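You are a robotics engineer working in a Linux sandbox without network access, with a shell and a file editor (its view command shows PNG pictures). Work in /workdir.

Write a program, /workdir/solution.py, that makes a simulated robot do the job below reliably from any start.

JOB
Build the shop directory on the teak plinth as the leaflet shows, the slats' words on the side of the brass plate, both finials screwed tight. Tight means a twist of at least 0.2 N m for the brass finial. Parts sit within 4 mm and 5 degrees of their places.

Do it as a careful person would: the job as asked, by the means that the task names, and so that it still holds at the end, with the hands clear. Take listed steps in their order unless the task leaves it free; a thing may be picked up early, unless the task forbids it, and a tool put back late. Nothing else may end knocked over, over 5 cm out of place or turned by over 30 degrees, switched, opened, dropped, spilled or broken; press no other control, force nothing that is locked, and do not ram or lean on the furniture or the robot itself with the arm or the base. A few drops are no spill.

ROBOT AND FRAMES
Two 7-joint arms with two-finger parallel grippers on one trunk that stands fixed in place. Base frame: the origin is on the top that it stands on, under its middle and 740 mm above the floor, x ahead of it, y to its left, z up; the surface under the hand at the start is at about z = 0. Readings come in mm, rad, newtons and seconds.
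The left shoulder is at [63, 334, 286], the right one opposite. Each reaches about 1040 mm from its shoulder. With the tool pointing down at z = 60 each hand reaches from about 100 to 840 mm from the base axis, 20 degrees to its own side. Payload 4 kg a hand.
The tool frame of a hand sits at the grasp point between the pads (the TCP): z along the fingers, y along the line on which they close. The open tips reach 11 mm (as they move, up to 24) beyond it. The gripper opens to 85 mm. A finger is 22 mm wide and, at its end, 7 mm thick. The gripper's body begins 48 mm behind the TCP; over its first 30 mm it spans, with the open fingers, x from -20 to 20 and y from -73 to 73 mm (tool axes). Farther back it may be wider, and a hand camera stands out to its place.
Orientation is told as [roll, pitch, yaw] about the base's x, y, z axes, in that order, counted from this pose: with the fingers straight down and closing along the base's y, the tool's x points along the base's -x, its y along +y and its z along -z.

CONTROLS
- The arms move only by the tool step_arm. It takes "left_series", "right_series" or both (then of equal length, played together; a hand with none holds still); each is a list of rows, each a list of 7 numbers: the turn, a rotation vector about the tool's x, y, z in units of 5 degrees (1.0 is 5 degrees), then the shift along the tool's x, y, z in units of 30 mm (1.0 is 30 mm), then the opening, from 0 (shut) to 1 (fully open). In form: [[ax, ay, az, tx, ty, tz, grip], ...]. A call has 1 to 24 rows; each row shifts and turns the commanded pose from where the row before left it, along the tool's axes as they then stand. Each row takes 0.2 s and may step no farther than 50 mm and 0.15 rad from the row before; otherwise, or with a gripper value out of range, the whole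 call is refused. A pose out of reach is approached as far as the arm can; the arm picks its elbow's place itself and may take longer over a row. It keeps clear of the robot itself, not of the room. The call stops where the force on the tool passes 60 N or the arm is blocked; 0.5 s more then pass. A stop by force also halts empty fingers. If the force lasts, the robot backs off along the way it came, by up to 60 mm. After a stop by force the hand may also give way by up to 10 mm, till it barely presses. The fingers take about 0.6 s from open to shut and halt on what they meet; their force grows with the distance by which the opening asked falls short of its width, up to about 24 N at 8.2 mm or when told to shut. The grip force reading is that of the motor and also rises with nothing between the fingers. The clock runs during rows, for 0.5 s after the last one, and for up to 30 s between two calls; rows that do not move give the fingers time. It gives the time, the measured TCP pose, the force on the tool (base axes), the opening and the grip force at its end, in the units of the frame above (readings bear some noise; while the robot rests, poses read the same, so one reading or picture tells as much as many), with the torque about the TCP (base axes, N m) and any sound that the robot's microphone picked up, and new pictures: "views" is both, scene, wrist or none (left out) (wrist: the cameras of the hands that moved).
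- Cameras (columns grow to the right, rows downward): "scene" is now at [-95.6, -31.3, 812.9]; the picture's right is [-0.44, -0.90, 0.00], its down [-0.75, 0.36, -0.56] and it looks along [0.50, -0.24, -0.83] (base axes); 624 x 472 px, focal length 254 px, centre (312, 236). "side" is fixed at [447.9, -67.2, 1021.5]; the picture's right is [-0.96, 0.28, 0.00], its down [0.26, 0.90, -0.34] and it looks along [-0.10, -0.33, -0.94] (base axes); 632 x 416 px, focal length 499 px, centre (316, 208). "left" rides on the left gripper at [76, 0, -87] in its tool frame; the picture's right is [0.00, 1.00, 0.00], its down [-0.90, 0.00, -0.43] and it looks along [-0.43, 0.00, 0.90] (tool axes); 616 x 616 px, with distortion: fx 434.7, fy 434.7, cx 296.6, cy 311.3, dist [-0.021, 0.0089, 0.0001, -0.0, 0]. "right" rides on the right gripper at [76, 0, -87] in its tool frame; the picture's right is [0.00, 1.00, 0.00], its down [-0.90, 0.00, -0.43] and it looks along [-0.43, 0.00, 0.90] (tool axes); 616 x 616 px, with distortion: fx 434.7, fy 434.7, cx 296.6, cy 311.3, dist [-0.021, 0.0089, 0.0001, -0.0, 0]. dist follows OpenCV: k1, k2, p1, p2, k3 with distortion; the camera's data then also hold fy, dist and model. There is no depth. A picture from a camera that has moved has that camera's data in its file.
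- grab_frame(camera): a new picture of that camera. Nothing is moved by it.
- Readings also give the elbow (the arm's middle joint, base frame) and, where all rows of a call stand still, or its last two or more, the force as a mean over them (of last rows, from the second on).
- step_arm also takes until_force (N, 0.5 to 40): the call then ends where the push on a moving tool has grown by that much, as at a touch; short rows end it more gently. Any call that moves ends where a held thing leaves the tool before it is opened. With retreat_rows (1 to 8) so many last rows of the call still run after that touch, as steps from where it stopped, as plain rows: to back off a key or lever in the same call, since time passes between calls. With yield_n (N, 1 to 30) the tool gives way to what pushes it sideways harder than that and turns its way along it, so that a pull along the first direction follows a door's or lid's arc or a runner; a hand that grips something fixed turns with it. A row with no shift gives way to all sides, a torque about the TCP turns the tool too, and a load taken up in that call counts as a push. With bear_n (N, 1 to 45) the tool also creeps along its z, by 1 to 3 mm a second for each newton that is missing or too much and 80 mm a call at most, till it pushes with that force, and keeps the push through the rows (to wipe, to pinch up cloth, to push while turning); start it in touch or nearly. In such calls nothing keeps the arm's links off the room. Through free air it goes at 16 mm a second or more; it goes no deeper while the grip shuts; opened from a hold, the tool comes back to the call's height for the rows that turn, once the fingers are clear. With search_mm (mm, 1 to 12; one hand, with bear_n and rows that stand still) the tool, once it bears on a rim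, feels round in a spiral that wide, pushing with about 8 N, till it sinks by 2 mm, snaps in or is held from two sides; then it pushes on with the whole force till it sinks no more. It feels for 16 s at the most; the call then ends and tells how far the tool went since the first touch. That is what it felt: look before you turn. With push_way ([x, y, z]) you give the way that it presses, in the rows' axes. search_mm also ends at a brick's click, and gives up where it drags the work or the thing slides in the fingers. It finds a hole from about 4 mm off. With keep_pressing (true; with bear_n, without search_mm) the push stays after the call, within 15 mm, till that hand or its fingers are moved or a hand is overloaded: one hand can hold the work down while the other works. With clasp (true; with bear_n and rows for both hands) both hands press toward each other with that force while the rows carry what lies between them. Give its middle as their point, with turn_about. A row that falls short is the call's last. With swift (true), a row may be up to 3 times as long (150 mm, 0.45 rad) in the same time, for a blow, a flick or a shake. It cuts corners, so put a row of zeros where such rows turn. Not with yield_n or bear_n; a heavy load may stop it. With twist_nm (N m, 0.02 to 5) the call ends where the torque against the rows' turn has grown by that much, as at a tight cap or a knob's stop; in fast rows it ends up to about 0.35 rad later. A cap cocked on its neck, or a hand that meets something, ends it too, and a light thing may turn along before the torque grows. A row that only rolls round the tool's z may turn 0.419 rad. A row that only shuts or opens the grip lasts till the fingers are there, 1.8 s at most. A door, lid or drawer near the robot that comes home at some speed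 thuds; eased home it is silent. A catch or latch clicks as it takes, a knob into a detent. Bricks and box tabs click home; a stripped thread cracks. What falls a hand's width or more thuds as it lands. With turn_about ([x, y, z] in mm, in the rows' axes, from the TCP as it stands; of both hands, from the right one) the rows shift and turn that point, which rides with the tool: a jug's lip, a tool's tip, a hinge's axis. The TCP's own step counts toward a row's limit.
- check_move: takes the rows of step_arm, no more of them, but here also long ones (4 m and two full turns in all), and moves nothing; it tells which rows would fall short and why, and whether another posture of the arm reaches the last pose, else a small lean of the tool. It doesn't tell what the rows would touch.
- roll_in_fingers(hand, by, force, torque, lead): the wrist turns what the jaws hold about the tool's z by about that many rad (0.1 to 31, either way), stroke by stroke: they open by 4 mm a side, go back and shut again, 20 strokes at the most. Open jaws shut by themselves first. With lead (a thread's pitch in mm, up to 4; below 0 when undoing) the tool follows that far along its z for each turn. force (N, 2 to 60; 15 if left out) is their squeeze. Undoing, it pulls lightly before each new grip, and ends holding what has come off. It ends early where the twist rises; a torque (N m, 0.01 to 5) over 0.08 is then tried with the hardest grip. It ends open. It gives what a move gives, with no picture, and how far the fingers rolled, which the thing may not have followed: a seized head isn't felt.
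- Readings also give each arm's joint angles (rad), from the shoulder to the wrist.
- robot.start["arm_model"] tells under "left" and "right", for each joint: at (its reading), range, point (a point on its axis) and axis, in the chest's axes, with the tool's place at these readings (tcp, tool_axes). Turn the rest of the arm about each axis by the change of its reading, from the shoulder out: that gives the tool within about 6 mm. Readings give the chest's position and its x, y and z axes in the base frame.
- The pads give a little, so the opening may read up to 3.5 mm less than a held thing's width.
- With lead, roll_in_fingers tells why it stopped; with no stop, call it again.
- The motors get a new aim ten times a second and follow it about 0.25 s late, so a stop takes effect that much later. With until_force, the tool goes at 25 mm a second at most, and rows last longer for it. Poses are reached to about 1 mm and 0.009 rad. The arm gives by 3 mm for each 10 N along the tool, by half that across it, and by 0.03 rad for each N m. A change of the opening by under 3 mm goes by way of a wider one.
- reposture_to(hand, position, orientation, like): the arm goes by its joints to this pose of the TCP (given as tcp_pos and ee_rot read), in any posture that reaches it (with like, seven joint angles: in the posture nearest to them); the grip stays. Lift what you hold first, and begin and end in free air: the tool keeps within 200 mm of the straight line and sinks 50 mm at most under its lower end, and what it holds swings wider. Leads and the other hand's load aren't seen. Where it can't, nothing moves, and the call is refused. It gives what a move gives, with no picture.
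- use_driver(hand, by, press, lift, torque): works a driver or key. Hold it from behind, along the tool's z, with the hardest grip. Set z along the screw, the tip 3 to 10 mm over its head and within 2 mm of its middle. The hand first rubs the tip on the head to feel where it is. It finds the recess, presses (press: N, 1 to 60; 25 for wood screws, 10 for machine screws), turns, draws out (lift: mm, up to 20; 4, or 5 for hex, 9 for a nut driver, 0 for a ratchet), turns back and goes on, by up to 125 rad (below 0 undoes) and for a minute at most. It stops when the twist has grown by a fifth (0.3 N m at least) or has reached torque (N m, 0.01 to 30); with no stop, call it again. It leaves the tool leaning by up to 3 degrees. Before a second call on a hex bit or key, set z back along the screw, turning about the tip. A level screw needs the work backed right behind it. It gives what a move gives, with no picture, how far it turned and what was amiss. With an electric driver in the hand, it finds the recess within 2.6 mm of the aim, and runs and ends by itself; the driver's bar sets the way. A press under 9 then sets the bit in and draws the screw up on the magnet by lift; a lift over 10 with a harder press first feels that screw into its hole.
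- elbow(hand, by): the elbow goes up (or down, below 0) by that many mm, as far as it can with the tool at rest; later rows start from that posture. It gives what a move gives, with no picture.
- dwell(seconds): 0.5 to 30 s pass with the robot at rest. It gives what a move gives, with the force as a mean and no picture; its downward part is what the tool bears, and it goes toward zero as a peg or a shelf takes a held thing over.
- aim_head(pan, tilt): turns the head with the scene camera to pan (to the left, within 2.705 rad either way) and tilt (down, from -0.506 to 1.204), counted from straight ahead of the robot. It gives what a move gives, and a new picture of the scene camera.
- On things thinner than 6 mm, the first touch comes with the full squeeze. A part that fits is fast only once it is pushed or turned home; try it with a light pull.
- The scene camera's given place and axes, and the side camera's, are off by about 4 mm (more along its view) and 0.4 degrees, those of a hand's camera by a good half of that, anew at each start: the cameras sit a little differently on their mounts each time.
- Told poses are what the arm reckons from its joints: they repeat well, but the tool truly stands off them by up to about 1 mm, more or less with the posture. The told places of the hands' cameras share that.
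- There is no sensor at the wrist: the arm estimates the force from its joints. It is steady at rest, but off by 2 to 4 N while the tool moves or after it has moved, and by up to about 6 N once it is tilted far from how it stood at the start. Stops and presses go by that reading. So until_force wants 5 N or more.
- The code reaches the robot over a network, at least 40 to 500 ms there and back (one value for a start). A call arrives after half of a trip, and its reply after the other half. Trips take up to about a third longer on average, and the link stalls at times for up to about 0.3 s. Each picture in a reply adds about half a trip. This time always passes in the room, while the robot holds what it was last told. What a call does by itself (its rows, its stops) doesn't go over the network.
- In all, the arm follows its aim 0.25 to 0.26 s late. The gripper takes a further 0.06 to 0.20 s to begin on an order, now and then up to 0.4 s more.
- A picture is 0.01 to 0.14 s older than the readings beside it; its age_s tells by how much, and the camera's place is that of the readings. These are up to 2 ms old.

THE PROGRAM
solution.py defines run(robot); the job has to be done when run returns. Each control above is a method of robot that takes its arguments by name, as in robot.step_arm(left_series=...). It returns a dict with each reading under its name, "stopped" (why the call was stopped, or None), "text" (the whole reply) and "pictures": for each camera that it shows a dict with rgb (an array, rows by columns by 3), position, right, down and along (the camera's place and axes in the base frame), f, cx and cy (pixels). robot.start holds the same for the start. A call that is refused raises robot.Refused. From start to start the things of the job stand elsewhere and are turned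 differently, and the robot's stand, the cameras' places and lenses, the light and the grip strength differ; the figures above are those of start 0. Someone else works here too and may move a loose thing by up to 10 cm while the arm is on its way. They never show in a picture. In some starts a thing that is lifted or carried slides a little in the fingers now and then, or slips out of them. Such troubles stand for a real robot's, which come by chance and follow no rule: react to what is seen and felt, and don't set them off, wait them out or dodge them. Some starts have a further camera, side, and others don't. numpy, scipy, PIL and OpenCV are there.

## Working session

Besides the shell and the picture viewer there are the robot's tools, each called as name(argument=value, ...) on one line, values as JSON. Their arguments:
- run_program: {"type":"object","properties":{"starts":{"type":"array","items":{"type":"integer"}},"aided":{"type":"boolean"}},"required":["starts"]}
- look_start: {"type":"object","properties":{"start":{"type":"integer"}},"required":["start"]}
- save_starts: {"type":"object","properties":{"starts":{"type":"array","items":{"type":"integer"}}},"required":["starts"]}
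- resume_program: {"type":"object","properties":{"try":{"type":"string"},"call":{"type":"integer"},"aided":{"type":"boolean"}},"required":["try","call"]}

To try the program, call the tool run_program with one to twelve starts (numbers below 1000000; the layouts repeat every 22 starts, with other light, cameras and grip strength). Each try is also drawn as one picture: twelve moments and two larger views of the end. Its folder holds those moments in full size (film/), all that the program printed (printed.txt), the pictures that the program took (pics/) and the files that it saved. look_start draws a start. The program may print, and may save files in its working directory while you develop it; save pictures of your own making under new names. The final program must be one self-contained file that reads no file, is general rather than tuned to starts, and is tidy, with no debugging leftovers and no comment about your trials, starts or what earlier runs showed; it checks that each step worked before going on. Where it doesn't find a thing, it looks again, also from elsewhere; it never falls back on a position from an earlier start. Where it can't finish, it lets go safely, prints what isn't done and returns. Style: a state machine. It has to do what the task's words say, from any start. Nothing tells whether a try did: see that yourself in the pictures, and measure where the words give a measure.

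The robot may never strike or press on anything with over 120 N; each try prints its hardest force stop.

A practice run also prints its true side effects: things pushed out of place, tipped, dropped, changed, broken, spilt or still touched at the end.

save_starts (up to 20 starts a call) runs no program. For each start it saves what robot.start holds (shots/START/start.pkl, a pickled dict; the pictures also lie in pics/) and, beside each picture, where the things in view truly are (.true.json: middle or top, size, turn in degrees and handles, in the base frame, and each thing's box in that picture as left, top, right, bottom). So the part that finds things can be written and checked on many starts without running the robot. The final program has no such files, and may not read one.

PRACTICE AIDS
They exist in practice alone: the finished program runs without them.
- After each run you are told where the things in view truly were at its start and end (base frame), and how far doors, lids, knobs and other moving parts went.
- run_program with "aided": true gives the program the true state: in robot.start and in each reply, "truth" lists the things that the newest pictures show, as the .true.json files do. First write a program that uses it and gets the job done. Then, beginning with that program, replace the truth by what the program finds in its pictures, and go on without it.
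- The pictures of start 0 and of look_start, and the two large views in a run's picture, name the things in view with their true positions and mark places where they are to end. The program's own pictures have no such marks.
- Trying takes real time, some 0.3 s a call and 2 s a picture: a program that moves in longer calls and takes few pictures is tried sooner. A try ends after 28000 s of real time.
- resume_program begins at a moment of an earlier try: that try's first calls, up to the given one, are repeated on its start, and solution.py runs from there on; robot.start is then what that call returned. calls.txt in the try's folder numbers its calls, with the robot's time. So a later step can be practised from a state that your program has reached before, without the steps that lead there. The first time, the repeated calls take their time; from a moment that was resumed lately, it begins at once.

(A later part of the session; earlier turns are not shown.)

```bash
cd /workdir && cat src/f_room.py src/g_arm.py
```

```text
# ---------------------------------------------------------------- the map of the table

MAP_CORNER, MAP_SIZE = vec(-450, -1150), vec(1500, 1700)
COARSE, FINE = 10.0, 2.5
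UNSEEN, WALL = 290.0, 2000.0
FEET = [vec(0, 0, 0), vec(60, 330, 0), vec(60, -330, 0)]


def cells(points, cell):
    """The row and the column of the map's cell under each point."""
    index = np.clip(((points[..., :2] - MAP_CORNER) / cell).astype(int), 0, (MAP_SIZE / cell - 1).astype(int))
    return index[..., 1], index[..., 0]


def footprint(points, cell):
    """Which cells of the map lie under the convex hull of the points."""
    mask = np.zeros((MAP_SIZE / cell).astype(int)[::-1], np.uint8)
    return cv2.fillConvexPoly(mask, cv2.convexHull(np.stack(cells(points, cell)[::-1], 1).astype(np.int32)), 1) > 0


def grown(image, margin, cell):
    side = 2 * round(margin / cell) + 1
    return cv2.dilate(image.astype(np.float32), cv2.getStructuringElement(cv2.MORPH_ELLIPSE, (side, side)))


class Relief:
    """The height of what stands at each place."""

    def __init__(self, heights):
        self.layers = {0: heights}

    def at(self, points, margin=0):
        if margin not in self.layers:
            self.layers[margin] = grown(self.layers[0], margin, FINE)
        return self.layers[margin][cells(points, FINE)]

    def gap(self, points, margin):
        """How far the points stay above all that is within a margin of them."""
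        return float((points[:, 2] - self.at(points, margin)).min())

    def hand_gap(self, tool, opening):
        """The same for a hand at work, whose fingers may come closer to things than the rest of it."""
        points = hand_points(round(opening))
        fingers, points = points[:, 2] > -30, tool @ points
        return min(self.gap(points[fingers], 2.5), self.gap(points[~fingers], 12.5) - 5)

    def in_sight(self, point, eye):
        return self.gap(point + np.linspace(0.15, 1, 40)[:, None] * (eye - point), 5) > 0


class Room:
    """The known things, and a bound on the height of all else, from wherever the bare table showed."""

    def __init__(self, things):
        self.things = things
        xs, ys = (np.arange(COARSE / 2, size, COARSE) + corner for size, corner in zip(MAP_SIZE, MAP_CORNER))
        self.grid = np.stack(np.meshgrid(xs, ys, [0]), -1)[:, :, 0]
        self.bound = np.full(self.grid.shape[:2], UNSEEN, np.float32)
        self.feet = np.min([np.linalg.norm(self.grid - foot, axis=2) for foot in FEET], 0) < 75
        self.claims = {}
        self.table = self.air = np.ones_like(self.feet)

    def absorb(self, view):
        bare = (cv2.blur(view.maps["bare"] * view.free, (7, 7)) > 0.75).astype(np.float32)
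        for z in np.arange(0, UNSEEN, 12):
            seen = view.sample(bare, view.project(self.grid + UP * z)) > 0.5
            self.bound[seen] = np.minimum(self.bound[seen], z)

    def outline_table(self):
        """Takes the table to end where its bare top does, and a wall to rise there, except by the right arm."""
        bare = cv2.morphologyEx((self.bound == 0).astype(np.uint8), cv2.MORPH_OPEN, np.ones((3, 3), np.uint8))
        _, labels = cv2.connectedComponents(grown(bare, 30, COARSE).astype(np.uint8))
        top = np.vstack([self.grid[(labels == np.bincount(labels[bare > 0]).argmax()) & (bare > 0)], FEET])
        self.table = footprint(top, COARSE)
        self.air = footprint(np.vstack([top, FEET[1] + circle(80, 0), FEET[2] + circle(490, 0, count=24)]), COARSE)

    def explain(self, thing):
        """Lets the thing's own shape stand for whatever hid the table around it."""
        self.claims[thing.name] = grown(footprint(thing.pose @ thing.bulk, COARSE), 30, COARSE) > 0

    def vacate(self, thing):
        """Notes that the thing has been taken from its place."""
        self.bound[self.claims.pop(thing.name, [])] = 0

    def relief(self, without=()):
        hidden = self.table & ~np.any([grown(self.feet, 60, COARSE) > 0, *self.claims.values()], 0)
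        coarse = np.where(self.air, self.bound * hidden, WALL).astype(np.float32)
        heights = cv2.resize(coarse, None, fx=COARSE / FINE, fy=COARSE / FINE, interpolation=cv2.INTER_NEAREST)
        for thing in self.things:
            if thing.pose is not None and thing not in without:
                points = thing.pose @ thing.bulk
                under = footprint(points, FINE)
                heights[under] = np.maximum(heights[under], points[:, 2].max())
        return Relief(heights)

    def could_rest(self, relief, places, floor):
        """Where a thing could have its middle when its underside is at that height."""
        open_top = self.table & ~self.feet & (grown(self.bound == 0, 70, COARSE) > 0)
        return open_top[cells(places, COARSE)] & (relief.at(places, 5) >= floor - 3)

    def taken(self, thing, pose):
        """Whether another thing of the same colour is known to be there."""
        return any(other is not thing and other.pose is not None and other.colour == thing.colour
                   and other.contains(pose.p) for other in self.things)

    def open_spots(self, relief):
        """Places on the free table, each with its distance from the nearest thing or edge."""
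        free = self.table & ~self.feet & (relief.at(self.grid, 5) == 0)
        space = cv2.distanceTransform(free.astype(np.uint8), cv2.DIST_L2, 5)[::3, ::3] * COARSE
        return list(zip(self.grid[::3, ::3][space >= 30], space[space >= 30]))


# ---------------------------------------------------------------- the arms

UPPER_ARM, FOREARM, TOOL_LENGTH = 420.8, 314.4, 309.5
CRUISE_GAP, PILLAR_RADIUS = 28.0, 50.0


class Trouble(Exception):
    """A step did not go as it should."""


def waypoints(poses, stride, twist):
    """The poses of the rows that lead through the given ones, easing in and out and slowing at corners."""
    marks, knots = [0.0], [poses[0]]
    for before, here, after in zip(poses, poses[1:], [*poses[2:], poses[-1]]):
        come, go = here.p - before.p, after.p - here.p
        corner = angle_between(come, go) if min(norm(come), norm(go)) > 0.5 else 0.0
        marks.append(marks[-1] + max(norm(come) / stride, before.angle_to(here) / twist) + 1e-6)
        marks.append(marks[-1] + corner * (corner > 0.5) + 1e-6)
        knots += [here, here]
    count = math.ceil(marks[-1])
    speeds = np.ones(count) if count < 3 else vec(0.33, 0.67, *np.ones(count - 2), 0.67, 0.33)
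    places = np.interp(np.cumsum(speeds) / speeds.sum() * marks[-1], marks, range(len(marks)))
    return [knots[int(place)].toward(knots[math.ceil(place)], place % 1) for place in places]


class Arm:
    """One arm: where it is, where it was last told to be (aim), and what it holds."""

    def __init__(self, robot, side):
        self.robot, self.side = robot, side
        self.shoulder = np.array(robot.start["arm_model"][side]["point"][1]) + robot.start["chest position"]
        self.mount = self.table_hue = None
        self.grip = 1.0
        self.load = self.held = self.held_opening = None
        self.read(robot.start)
        self.aim = self.pose

    def read(self, reply):
        def value(name):
            return np.array(reply[f"{self.side}_{name}"], float)

        self.pose = Pose(value("tcp_pos"), Rotation.from_euler("xyz", value("ee_rot")).as_matrix() @ TOOL_DOWN)
        self.opening, self.joints = float(value("grip_width")), value("joint angles")
        if self.load:
            self.load.pose = self.pose @ self.held
            if self.opening < 0.4 * self.held_opening or "left the tool" in (reply["stopped"] or ""):
                lost, self.load, self.aim = self.load, None, self.pose
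                lost.pose = Pose(at_height(lost.pose.p, 15), lost.pose.R)
                raise Trouble(f"the {lost.name} slipped out of the fingers")
        return reply["stopped"]

    def wrist(self, pose):
        return pose.backed(TOOL_LENGTH).p

    def bearing(self, pose):
        return heading(self.wrist(pose) - self.shoulder)

    def roll(self, pose):
        """The wrist's roll at a pose: 0 with the camera turned away from the shoulder."""
        return wrap(heading(pose.R[:, 1]) + math.pi / 2 - self.bearing(pose))

    def reaches(self, pose, spare=0.0):
        """Whether the joints allow a pose with the elbow up; spare (0 to 1) asks for some room to spare."""
        x, y, z = self.wrist(pose) - self.shoulder
        span = math.hypot(x, y, z)
        if not 250 + 15 * spare < span < 731 - 20 * spare or math.hypot(x, y) < 90:
            return False
        drop = math.acos((span ** 2 + FOREARM ** 2 - UPPER_ARM ** 2) / (2 * span * FOREARM)) - math.asin(z / span)
        forearm = math.cos(drop) * direction(math.atan2(y, x)) - math.sin(drop) * UP
        return angle_between(forearm, pose.R[:, 2]) < 2.0 and abs(self.roll(pose)) < 2.85 - 0.25 * spare

    def posture(self):
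        """The joint angles for the present pose with the elbow straight over the line from shoulder to wrist."""
        x, y, z = self.wrist(self.pose) - self.shoulder
        bend = math.acos(min(1, (x * x + y * y + z * z - UPPER_ARM ** 2 - FOREARM ** 2) / (2 * UPPER_ARM * FOREARM)))
        pitch = math.atan2(math.hypot(x, y), z) - heading(UPPER_ARM * direction(0) + FOREARM * direction(bend))
        forearm = turn(UP * math.atan2(y, x)) @ turn([0, pitch + bend, 0])
        a, b, c = Rotation.from_matrix(forearm.T @ self.pose.R @ HALF_TURN).as_euler("ZYZ")
        signs = np.resize([1 if self.side == "left" else -1, 1], 7)
        return min((wrap(signs * [-math.atan2(y, x), pitch, 0, bend, *wrist])
                    for wrist in ((a, b, c), (a + math.pi, -b, c + math.pi))), key=lambda q: norm(q - self.joints))

    def straighten(self):
        """Brings the elbow back over the arm, from where it wanders as the wrist rolls."""
        drift = self.posture() - self.joints
        if abs(drift[2]) > 0.25:
            like = self.joints + drift * min(1, 0.6 / abs(drift).max())
            with contextlib.suppress(self.robot.Refused):
                self.read(self.robot.reposture_to(
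                    hand=self.side, position=self.aim.p.tolist(), like=like.tolist(),
                    orientation=Rotation.from_matrix(self.aim.R @ TOOL_DOWN).as_euler("xyz").tolist()))

    def leeway(self, pose):
        """How far the hand stays from the trunk and from the other arm's base."""
        points = pose @ hand_points(85)
        pillars = [foot for foot in FEET if norm((foot - self.shoulder)[:2]) > 100]
        return min(np.linalg.norm((points - foot)[:, :2], axis=1).min() for foot in pillars) - PILLAR_RADIUS

    def swing(self, start, goal, count):
        """Poses on a way round the shoulder, with the hand turning the way that its last joint allows."""
        yaw = wrap(self.bearing(goal) - self.bearing(start)) + self.roll(goal) - self.roll(start)
        rest = rotvec_of(turn(-UP * yaw) @ goal.R @ start.R.T)
        first, last = self.wrist(start) - self.shoulder, self.wrist(goal) - self.shoulder
        sweep = wrap(heading(last) - heading(first))
        poses = []
        for t in np.linspace(0, 1, count):
            radius = (1 - t) * norm(first[:2]) + t * norm(last[:2])
            tool = Pose(self.shoulder + radius * direction(heading(first) + t * sweep),
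                        turn(UP * yaw * t) @ turn(t * rest) @ start.R).backed(-TOOL_LENGTH)
            poses.append(Pose(at_height(tool.p, (1 - t) * start.p[2] + t * goal.p[2]), tool.R))
        return poses

    def route(self, goal, relief):
        """A way to the goal that rises once, just enough to clear all things, or None."""
        points = hand_points(round(self.opening))
        if self.load:
            points = np.vstack([points, self.held @ self.load.bulk])
        poses = self.swing(self.aim, goal, 41)
        lifts = maximum_filter1d([max(0.0, CRUISE_GAP - relief.gap(pose @ points, 17.5)) for pose in poses], 3)
        needs = lifts + [pose.p[2] for pose in poses]
        levels = np.minimum(np.maximum.accumulate(needs), np.maximum.accumulate(needs[::-1])[::-1])
        poses = [Pose(at_height(pose.p, z), pose.R) for pose, z in zip(poses, levels)]
        return [self.aim, *poses, goal] if levels.max() < 560 else None

    def rows(self, poses):
        steps = [a.inverse() @ b for a, b in zip([self.aim, *poses], poses)]
        return [[*map(float, rotvec_of(step.R) / math.radians(5)), *map(float, step.p / 30), self.grip]
                for step in steps]

    def allows(self, poses):
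        """Whether the arm can go through the poses, by its own judgement."""
        try:
            reply = self.robot.check_move(**{f"{self.side}_series": self.rows(poses)})
        except self.robot.Refused:
            return False
        return "would fall short" not in reply["text"]

    def allows_tour(self, *stations):
        """The same for swings from station to station, each a list of poses that it goes straight through."""
        poses = [self.aim]
        for station in stations:
            poses += self.swing(poses[-1], station[0], 5)[1:] + station[1:]
        return self.allows(poses[1:])

    def follow(self, poses, settle=0, **options):
        """Goes through the poses, rests for settle rows, and returns why it was stopped, or None."""
        rows = self.rows(poses) + [[0.0] * 6 + [self.grip]] * settle
        for first in range(0, len(rows), 24):
            stopped = self.read(self.robot.step_arm(**{f"{self.side}_series": rows[first:first + 24]}, **options))
            if stopped:
                self.aim = self.pose
                return stopped
        self.aim = poses[-1] if poses else self.aim
        return None

    def push(self, goal, force=None, stride=4.0):
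        """A slow straight move that may end in touch with something. Returns how far it fell short along the way."""
        start = self.aim
        self.follow(waypoints([start, goal], stride, 0.03), 1, **({"until_force": force} if force else {}))
        return float((goal.p - self.pose.p) @ unit(goal.p - start.p))

    def move(self, *poses, stride=25.0, **options):
        """A move through free air."""
        stopped = self.follow(waypoints([self.aim, *poses], stride, 0.12), 1, **options)
        miss = self.aim.inverse() @ self.pose
        self.aim = self.aim.toward(self.pose, 1.0 if norm(miss.p) > 1.5 else 0.3)
        if stopped or norm(miss.p) > 12 or miss.angle_to(Pose()) > 0.1:
            raise Trouble(f"the {self.side} arm did not get where it should ({stopped or 'it fell short'})")

    def set_opening(self, width):
        grip = float(np.clip(width / FULL_OPENING, 0, 1))
        if grip != self.grip or abs(width - self.opening) > 3:
            self.grip = grip
            self.follow([], 1)

    def close_on(self, part, grasp):
        """Shuts the fingers and checks that they hold something as wide as the part."""
        self.set_opening(0)
        if not max(1.5, part.width(grasp) - 4.5) < self.opening < part.width(grasp) + 3:
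            self.set_opening(self.opening + 14)
            raise Trouble(f"the fingers did not get hold of the {part.name}")
        self.load, self.held, self.held_opening = part, grasp.inverse(), self.opening

    def let_go(self, spare=14.0):
        self.load = None
        self.set_opening(self.opening + spare)

    def roll_screw(self, torque, lead):
        """Screws on what is between the fingers for some turns. Returns why it ended early, or None."""
        stopped = self.read(self.robot.roll_in_fingers(hand=self.side, by=31, force=15, torque=torque, lead=lead))
        self.aim, self.grip = self.pose, self.opening / FULL_OPENING
        return stopped

    def carrying(self, pose):
        """The tool's pose that brings the load to a pose."""
        return pose @ self.held.inverse()

    def picture(self):
        return self.robot.grab_frame(camera=self.side)["pictures"][self.side]

    def calibrate(self, pictures):
        """Learns the camera's place and colours from pictures taken over the table with the hand open."""
        self.mount = next(filter(None, map(find_mount, pictures)), None)
        if self.mount is None:
            raise Trouble(f"the {self.side} camera does not show its fingers clearly")
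        self.table_hue = find_table_hue(pictures, self.mount)

    def look(self, picture=None):
        return View(picture or self.picture(), self.mount, self.opening, self.table_hue)
```

```bash
cd /workdir && cat src/h_work.py
```

```text
# ---------------------------------------------------------------- looking and handling

PARKS = {"left": (-55, 200, 400), "right": (-45, 430, 380)}
SURVEY_BEARINGS = {"left": (-65,), "right": (60, 22, -16, -55, -95)}
TABLE_MIDDLE, TABLE_RADIUS = vec(280, -330, 0), 680.0
APPROACH, LIFT = 60.0, 40.0
MOST_LEAN = math.radians(55)


def viewpoint(point, side, slant, distance):
    """The tool's pose that shows a point from a side; with a negative slant the hand is on the point's side of it."""
    tool = tool_down((0, 0, 0), side + math.pi * (slant < 0), CAMERA_TILT - slant - 0.1)
    eye = point + distance * (math.sin(abs(slant)) * direction(side) + math.cos(slant) * UP)
    return tool.shifted(eye - tool @ CAMERA_MOUNT.p)


def approach_opening(part, grasp, pose):
    return part.width(grasp) + (18 if pose.tilt < 0.05 else 26)


def loose_grasps(part, relief):
    """All grasps across the part as it lies that leave the hand room, each with a cost and the part's pose."""
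    long = np.eye(3)[part.size.argmax()]
    offsets = (0, -20, 20, -42, 42, -56, 56) if part.size.max() > 100 else (0,)
    for pose, axis, sign in itertools.product(part.guises(part.pose), np.flatnonzero(part.size < 50), (1, -1)):
        across, down = sign * np.eye(3)[axis], -pose.R[2]
        if abs(across @ down) > 0.75:
            continue
        for lean, offset, depth in itertools.product((0, -0.35, 0.35, -0.66, 0.66, -0.91, 0.91), offsets, (10, 4, 0)):
            along = turn(across * lean) @ unit(down - across * (across @ down))
            grasp = Pose(long * offset, np.column_stack([np.cross(across, along), across, along]))
            grasp = grasp.backed(tip_reach(part.width(grasp)) - depth)
            rise = max(0.0, 0.8 - relief.hand_gap(pose @ grasp, part.width(grasp))) / (along @ down)
            grasp = grasp.backed(rise)
            x, _, z = (grasp.inverse() @ part.bulk).T
            bitten = tip_reach(part.width(grasp)) - z[np.abs(x) < 18].min(initial=100)
            fouls = (z < -44) & (np.abs(x) < 26) | (z < -76) & (x > -57) & (x < 104)
            if (rise < 9 and bitten > 3.5 and not fouls.any() and (pose @ grasp).lean < MOST_LEAN
                    and relief.hand_gap(pose @ grasp, approach_opening(part, grasp, pose)) > 0.3
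                    and relief.hand_gap((pose @ grasp).backed(APPROACH), FULL_OPENING) > 0):
                yield abs(offset) + 60 * abs(lean) + 3 * (10 - depth + rise), pose, grasp


class Workplace:
    """The two arms at the table, and what they know of it."""

    def __init__(self, robot):
        self.robot = robot
        self.left, self.right = self.arms = Arm(robot, "left"), Arm(robot, "right")
        self.plinth = Plinth()
        self.rack, self.holder = Thing("slat rack", RACK_SIZE, "pine"), Thing("post holder", HOLDER_SIZE, "pine")
        self.posts = [Post("first post", -1), Post("second post", 1)]
        self.slats = [Slat(colour) for colour in SLAT_ORDER]
        self.rail = Rail()
        self.finials = [Finial("first finial", -1), Finial("second finial", 1)]
        self.parts = [*self.posts, *self.slats, self.rail, *self.finials]
        self.room = Room([self.plinth, self.rack, self.holder, *self.parts])

    # Travelling

    def station(self, arm, degrees, radius, z, lean=0.0):
        bearing = math.radians(degrees)
        return tool_down(at_height(arm.shoulder + radius * direction(bearing), z), bearing, lean)

    def straighten(self, arm):
        if not arm.load and self.room.relief().gap(arm.pose @ hand_points(round(arm.opening)), 12.5) > 15:
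            arm.straighten()

    def go(self, arm, goal):
        """Takes a hand to a pose, over all that stands in the way. Returns whether there was such a way."""
        self.straighten(arm)
        route = arm.route(goal, self.room.relief(without=[self.left.load, self.right.load]))
        if route is None or not arm.allows([*route[1::4], goal]):
            return False
        arm.move(*route[1:], stride=30 if arm.load else 40)
        self.straighten(arm)
        return True

    def travel(self, arm, goal):
        """The same, if need be by drawing the hand back first or by way of its parking place."""
        inward = unit(at_height(arm.shoulder - arm.aim.p, 0))
        detours = [arm.aim.shifted(80 * turn(UP * yaw) @ inward + UP * rise) for rise in (0, 80) for yaw in (0, 1, -1)]
        for stops in (detours, [self.station(arm, *PARKS[arm.side])], []):
            if self.go(arm, goal):
                return
            any(self.go(arm, stop) for stop in stops)
        raise Trouble(f"the {arm.side} arm finds no way to {np.round(goal.p)}")

    def park(self, arm):
        park = self.station(arm, *PARKS[arm.side])
        if norm(arm.pose.p - park.p) > 20:
            self.travel(arm, park)

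    def make_way_for(self, arm):
        self.park(self.left if arm is self.right else self.right)

    def nearer_arms(self, point):
        tool = tool_down(at_height(point, max(point[2], 40)), heading(point - self.right.shoulder))
        return [self.right, self.left] if self.right.reaches(tool, 1) or point[1] < -350 else [self.left, self.right]

    # Looking

    def survey(self):
        """Views of the whole table from high up."""
        views = []
        for arm in self.arms:
            pictures = []
            if arm.mount is not None:
                self.make_way_for(arm)
            arm.set_opening(FULL_OPENING)
            for degrees in SURVEY_BEARINGS[arm.side]:
                if self.go(arm, self.station(arm, degrees, 340, 450, 0.6)):
                    pictures.append(arm.picture())
            if arm.mount is None:
                arm.calibrate(pictures)
            views += [arm.look(picture) for picture in pictures]
            self.park(arm)
        for view in views:
            self.room.absorb(view)
        self.room.outline_table()
        return views

    def look_at(self, thing, point, side, slant, distance, suits):
        """A view of a point from as nearly the given side, slant and distance as can be had, or None.

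        suits tells whether a line from the point to the camera will do.
        """
        relief, sights, hand = self.room.relief(), self.room.relief(without=[thing]), hand_points(85)
        arms, refusals = self.nearer_arms(point), 0
        options = itertools.product((0, 1), np.arange(-9, 9) * 0.35, (slant, slant - 0.2, -min(slant, 0.5)),
                                    (1, 1.25, 1.6))
        for index, aside, tip, scale in sorted(options, key=lambda o: (
                3 * o[0] + abs(o[1]) + 0.5 * (o[2] != slant) + 0.3 * (o[2] < 0) + 1.5 * o[3])):
            arm, tool = arms[index], viewpoint(point, side + aside, tip, scale * distance)
            eye = tool @ CAMERA_MOUNT.p
            if (suits(eye - point) and arm.reaches(tool, 0.5) and arm.leeway(tool) > 50 and refusals < 20
                    and relief.gap(tool @ hand, 17.5) > 20 and sights.in_sight(point, eye)):
                self.make_way_for(arm)
                arm.set_opening(FULL_OPENING)
                if self.go(arm, tool):
                    view = arm.look()
                    self.room.absorb(view)
                    return view
                refusals += 1
        return None

    def close_views(self, thing, pose, aside):
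        """Up to two views of a thing, from well apart as seen along its length, turned aside from the usual ones."""
        point, views = thing.focus(pose), []
        along = at_height(pose.R[:, thing.size.argmax()], 0) * (thing.size.max() > 100)
        across = np.eye(3) - np.outer(along, along)

        def suits(sight):
            return all(angle_between(across @ sight, across @ (view.camera.p - point)) > 0.45 for view in views)

        for side, slant, distance in thing.viewing(pose, heading(point - self.nearer_arms(point)[0].shoulder)):
            views += filter(None, [self.look_at(thing, point, side + aside, slant, distance, suits)])
        return views

    def best_fit(self, views, thing, guess):
        """The merit and the pose of the best fit at a guess or, failing that, around it."""
        fits = [thing.refine(views, guess)]
        if fits[0][0] < thing.sure or norm(fits[0][1].p - guess.p) > 12:
            fits += [thing.refine(views, seed) for seed in candidates(views, thing, guess.p, 170, self.room)[:4]]
        return max((fit for fit in fits if not self.room.taken(thing, fit[1])), key=lambda fit: fit[0],
                   default=(0.0, guess))

    def sight(self, thing, guess):
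        """Looks closely for a thing near a guess. Returns the views that showed it, or None."""
        for aside in (0, 0.5, -0.5):
            views = self.close_views(thing, guess, aside)
            merit, pose = self.best_fit(views, thing, guess) if views else (0.0, guess)
            if merit > thing.sure and norm(thing.focus(pose) - thing.focus(guess)) < 50:
                thing.adopt(pose)
                self.room.explain(thing)
                return views
            if merit < 0.6 * thing.sure:
                break
            guess = pose
        return None

    def locate(self, thing, *guesses):
        """Finds a thing where it is expected, or else anywhere on the table. Returns the views that showed it."""
        def surveyed():
            yield from candidates(self.survey(), thing, TABLE_MIDDLE, TABLE_RADIUS, self.room)[:4]

        for guess in itertools.chain(filter(None, [*guesses, thing.pose]), surveyed()):
            views = self.sight(thing, guess)
            if views:
                return views
        raise Trouble(f"the {thing.name} is nowhere to be seen")

    def store_of(self, part):
        return {Post: self.holder, Slat: self.rack}.get(type(part))

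    def take_stock(self, but=None):
        """Surveys the table and notes roughly where each loose thing is."""
        views = self.survey()
        things = [self.rack, self.holder, *(part for part in self.parts if not part.fitted and part is not but)]
        for thing in things:
            thing.pose = None
        for thing in things if self.plinth.pose else [self.plinth, *things]:
            store = self.store_of(thing)
            area = (store.pose.p, store.size.max() / 2) if store and store.pose else (TABLE_MIDDLE, TABLE_RADIUS)
            for pose in (candidates(views, thing, *area, self.room, thing.rests[:1])
                         or candidates(views, thing, TABLE_MIDDLE, TABLE_RADIUS, self.room))[:1]:
                thing.adopt(pose, self.plinth.pose)
                self.room.explain(thing)

    # Planning

    def fitting_grasps(self, part, pose, relief, spare):
        """The grasps with which the right hand could take the part from a pose to its home, the best first."""
        arm, plans = self.right, []
        for rank, grasp in enumerate(part.grasps if pose.R[2, 2] > 0.985 else []):
            tool = pose @ grasp
            if (all(arm.reaches(way, spare) for way in (tool, tool.backed(APPROACH), tool.shifted(UP * LIFT)))
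                    and relief.hand_gap(tool, approach_opening(part, grasp, pose)) > 0.3
                    and relief.hand_gap(tool.backed(APPROACH), FULL_OPENING) > 0):
                homes = [home for home in part.homes() if arm.reaches(self.plinth.pose @ home @ grasp)]
                for home in sorted(homes, key=lambda home: abs(arm.roll(self.plinth.pose @ home @ grasp)))[:1]:
                    rolls = abs(arm.roll(tool)) + abs(arm.roll(self.plinth.pose @ home @ grasp))
                    plans.append((part.grasp_cost(rank) + 0.2 * rolls, grasp, home))
        return [(grasp, home) for _, grasp, home in sorted(plans, key=lambda plan: plan[0])]

    def plan_fitting(self, part):
        """A grasp and a home pose for fitting the part straight from where it is, or None."""
        self.make_way_for(self.right)
        for grasp, home in self.fitting_grasps(part, part.pose, self.room.relief(without=[part]), 0)[:6]:
            tool, end = part.pose @ grasp, self.plinth.pose @ home @ grasp
            if self.right.allows_tour([tool.backed(APPROACH), tool, tool.shifted(UP * LIFT)],
                                      [Pose(at_height(end.p, max(end.p[2] + 40, 260)), end.R), end]):
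                return grasp, home
        return None

    def resting_places(self, arm, part, grasp, ups, relief, start):
        """Where an arm could set down a part that it has by a grasp, with one of the ups pointing up."""
        attitudes = [turn_onto(up, UP) for up in ups if Pose(R=turn_onto(up, UP) @ grasp.R).lean < MOST_LEAN]
        other = self.left if arm is self.right else self.right
        parked = self.station(other, *PARKS[other.side]).p
        spots = sorted(self.room.open_spots(relief), key=lambda spot: (
            0.3 * norm(spot[0] - start) + 0.2 * norm(spot[0] - self.plinth.pose.p) - 2 * min(spot[1], 110)))
        for (spot, _), attitude in itertools.product(spots, attitudes):
            lowest = (part.resting(spot, 0, attitude) @ grasp @ hand_points(round(part.width(grasp))))[:, 2].min()
            poses = [part.resting(spot, k * math.pi / 8, attitude, max(0.0, 1 - lowest)) for k in range(16)]
            poses = [pose for pose in poses if arm.reaches(pose @ grasp, 1) and relief.gap(pose @ part.bulk, 25) > -1]
            for pose in sorted(poses, key=lambda pose: abs(arm.roll(pose @ grasp))):
                tool = pose @ grasp
                if (norm((spot - parked)[:2]) > 170 and arm.reaches(tool.backed(APPROACH), 1)
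                        and min(arm.leeway(tool), arm.leeway(tool.backed(APPROACH))) > 50
                        and relief.gap(tool @ hand_points(50), 25) > -1
                        and relief.gap(tool.backed(APPROACH) @ hand_points(85), 25) > 0
                        and (pose.R[2, 2] < 0.99 or self.fitting_grasps(part, pose, relief, 1))):
                    yield pose
                    break

    def picks(self, part, relief):
        """The ways in which either arm could pick the part up, the easiest first."""
        options = [(cost + 12 * abs(arm.roll(pose @ grasp)) + 80 * rank
                    + 2 * max(0, 60 - arm.leeway(pose @ grasp)), arm, pose, grasp)
                   for cost, pose, grasp in loose_grasps(part, relief)
                   for rank, arm in enumerate(self.nearer_arms(pose.p))
                   if arm.reaches(pose @ grasp) and arm.reaches((pose @ grasp).backed(APPROACH))]
        return [option[1:] for option in sorted(options, key=lambda option: option[0])]

    @staticmethod
    def setting_down(tool):
        return [tool.shifted(UP * LIFT), tool, tool.backed(APPROACH)]

    def can_pick(self, arm, tool, *then):
        self.make_way_for(arm)
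        return arm.allows_tour([tool.backed(APPROACH), tool, tool.shifted(UP * LIFT)], *then)

    # Handling

    def pick(self, arm, part, grasp):
        """Takes a last look from above the part, takes hold of it and lifts it."""
        self.make_way_for(arm)
        arm.set_opening(FULL_OPENING)
        self.travel(arm, (part.pose @ grasp).backed(APPROACH))
        views = [arm.look()]
        pose = part.polish(views, part.pose) if part.pose.tilt < 0.05 else part.pose
        if norm(pose.p - part.pose.p) > 6 or likeness(views, part, pose) < 0.12:
            raise Trouble(f"the {part.name} is no longer where it was")
        part.pose = pose
        arm.set_opening(approach_opening(part, grasp, pose))
        arm.move((pose @ grasp).backed(30))
        if arm.push(pose @ grasp, force=14, stride=5) > 3:
            raise Trouble(f"the fingers met something on their way to the {part.name}")
        arm.close_on(part, grasp)
        part.handled = True
        self.room.vacate(part)
        arm.move(arm.aim.shifted(UP * LIFT), stride=10)

    def put_down(self, arm, pose):
        part, tool = arm.load, arm.carrying(pose)
        self.travel(arm, tool.shifted(UP * 20))
        arm.push(tool.shifted(-UP), force=12)
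        arm.let_go()
        arm.move(arm.aim.backed(APPROACH), stride=12)
        part.pose = part.resting(pose.p, 0, Pose(R=pose.R).levelled().R)

    def set_aside(self, arm):
        """Puts down what an arm holds: upright if it can, else as it is held, and at worst right where it is."""
        part, grasp = arm.load, arm.held.inverse()
        relief = self.room.relief(without=[part])
        for up in (UP, part.pose.top):
            for pose in itertools.islice(self.resting_places(arm, part, grasp, [up], relief, arm.pose.p), 8):
                if arm.allows_tour(self.setting_down(pose @ grasp)):
                    return self.put_down(arm, pose)
        arm.push(Pose(at_height(arm.aim.p, 20), arm.aim.R), force=8)
        arm.let_go()
        arm.move(arm.aim.backed(APPROACH), stride=12)

    def relay(self, part, ups):
        """Moves a part with one hand so that one of the ups points up. Returns whether there was a way."""
        relief, start, refusals = self.room.relief(without=[part]), part.pose, 0
        for arm, pose, grasp in self.picks(part, relief):
            places = (place for place in self.resting_places(arm, part, grasp, ups, relief, start.p)
                      if norm(place.p - start.p) > 60 or place.R[2] @ start.R[2] < 0.99)
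            for place in itertools.islice(places, 4):
                if refusals > 40 or not self.can_pick(arm, pose @ grasp):
                    refusals += 1
                    break
                if self.can_pick(arm, pose @ grasp, self.setting_down(place @ grasp)):
                    part.pose = pose
                    self.pick(arm, part, grasp)
                    self.put_down(arm, place)
                    return True
                refusals += 1
        return False

    def meetings(self, giver, taker, gives, takes, slat, relief):
        """Poses in the air at which both arms could hold a slat, their hands forming a V."""
        attitude = turn_onto(-unit(gives.R[:, 2] + takes.R[:, 2]), UP)
        options = []
        for place, yaw in itertools.product(box(range(160, 460, 40), range(-260, 60, 40), (110, 170, 230)), range(24)):
            pose = Pose(place, turn(UP * yaw * math.pi / 12) @ attitude)
            hands = (giver, pose @ gives), (taker, pose @ takes)
            apart = unit(giver.wrist(pose @ gives) - taker.wrist(pose @ takes)) @ unit(giver.shoulder - taker.shoulder)
            if apart > 0.5 and relief.gap(pose @ slat.bulk, 25) > 30 and all(
                    arm.reaches(way, 1) and relief.gap(way @ hand_points(50), 25) > 20
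                    for arm, tool in hands for way in (tool, tool.backed(APPROACH))):
                rolls = max(abs(arm.roll(tool)) for arm, tool in hands)
                options.append((rolls - 2 * apart + place[2] / 200 + norm(place - slat.pose.p) / 400, pose))
        return [pose for _, pose in sorted(options, key=lambda option: option[0])]

    def hand_over(self, slat):
        """Stands up a slat that lies on a face, by passing it from hand to hand. Returns whether there was a way."""
        relief = self.room.relief(without=[slat])
        picks = [(arm, grasp) for arm, _, grasp in self.picks(slat, relief)
                 if abs(grasp.R[2, 1]) > 0.9 and abs(grasp.R[1, 2]) > 0.9 and grasp.p[0] * grasp.R[0, 0] > 30]
        for giver, gives in picks[:12]:
            taker = self.left if giver is self.right else self.right
            takes = tool_down((-46 * np.sign(gives.p[0]), 0, 23), math.pi * (gives.p[0] > 0))
            if not self.can_pick(giver, slat.pose @ gives):
                continue
            for meeting in self.meetings(giver, taker, gives, takes, slat, relief)[:30:3]:
                if (self.can_pick(giver, slat.pose @ gives, [meeting @ gives, (meeting @ gives).backed(APPROACH)])
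                        and taker.allows_tour([(meeting @ takes).backed(APPROACH), meeting @ takes])):
                    self.pick(giver, slat, gives)
                    self.travel(giver, meeting @ gives)
                    taker.set_opening(46)
                    self.travel(taker, (meeting @ takes).backed(APPROACH))
                    taker.move(meeting @ takes, stride=8, until_force=14)
                    taker.close_on(slat, takes)
                    giver.let_go()
                    giver.move(giver.aim.backed(APPROACH), stride=12)
                    taker.follow([], 1)
                    self.park(giver)
                    self.set_aside(taker)
                    return True
        return False
```

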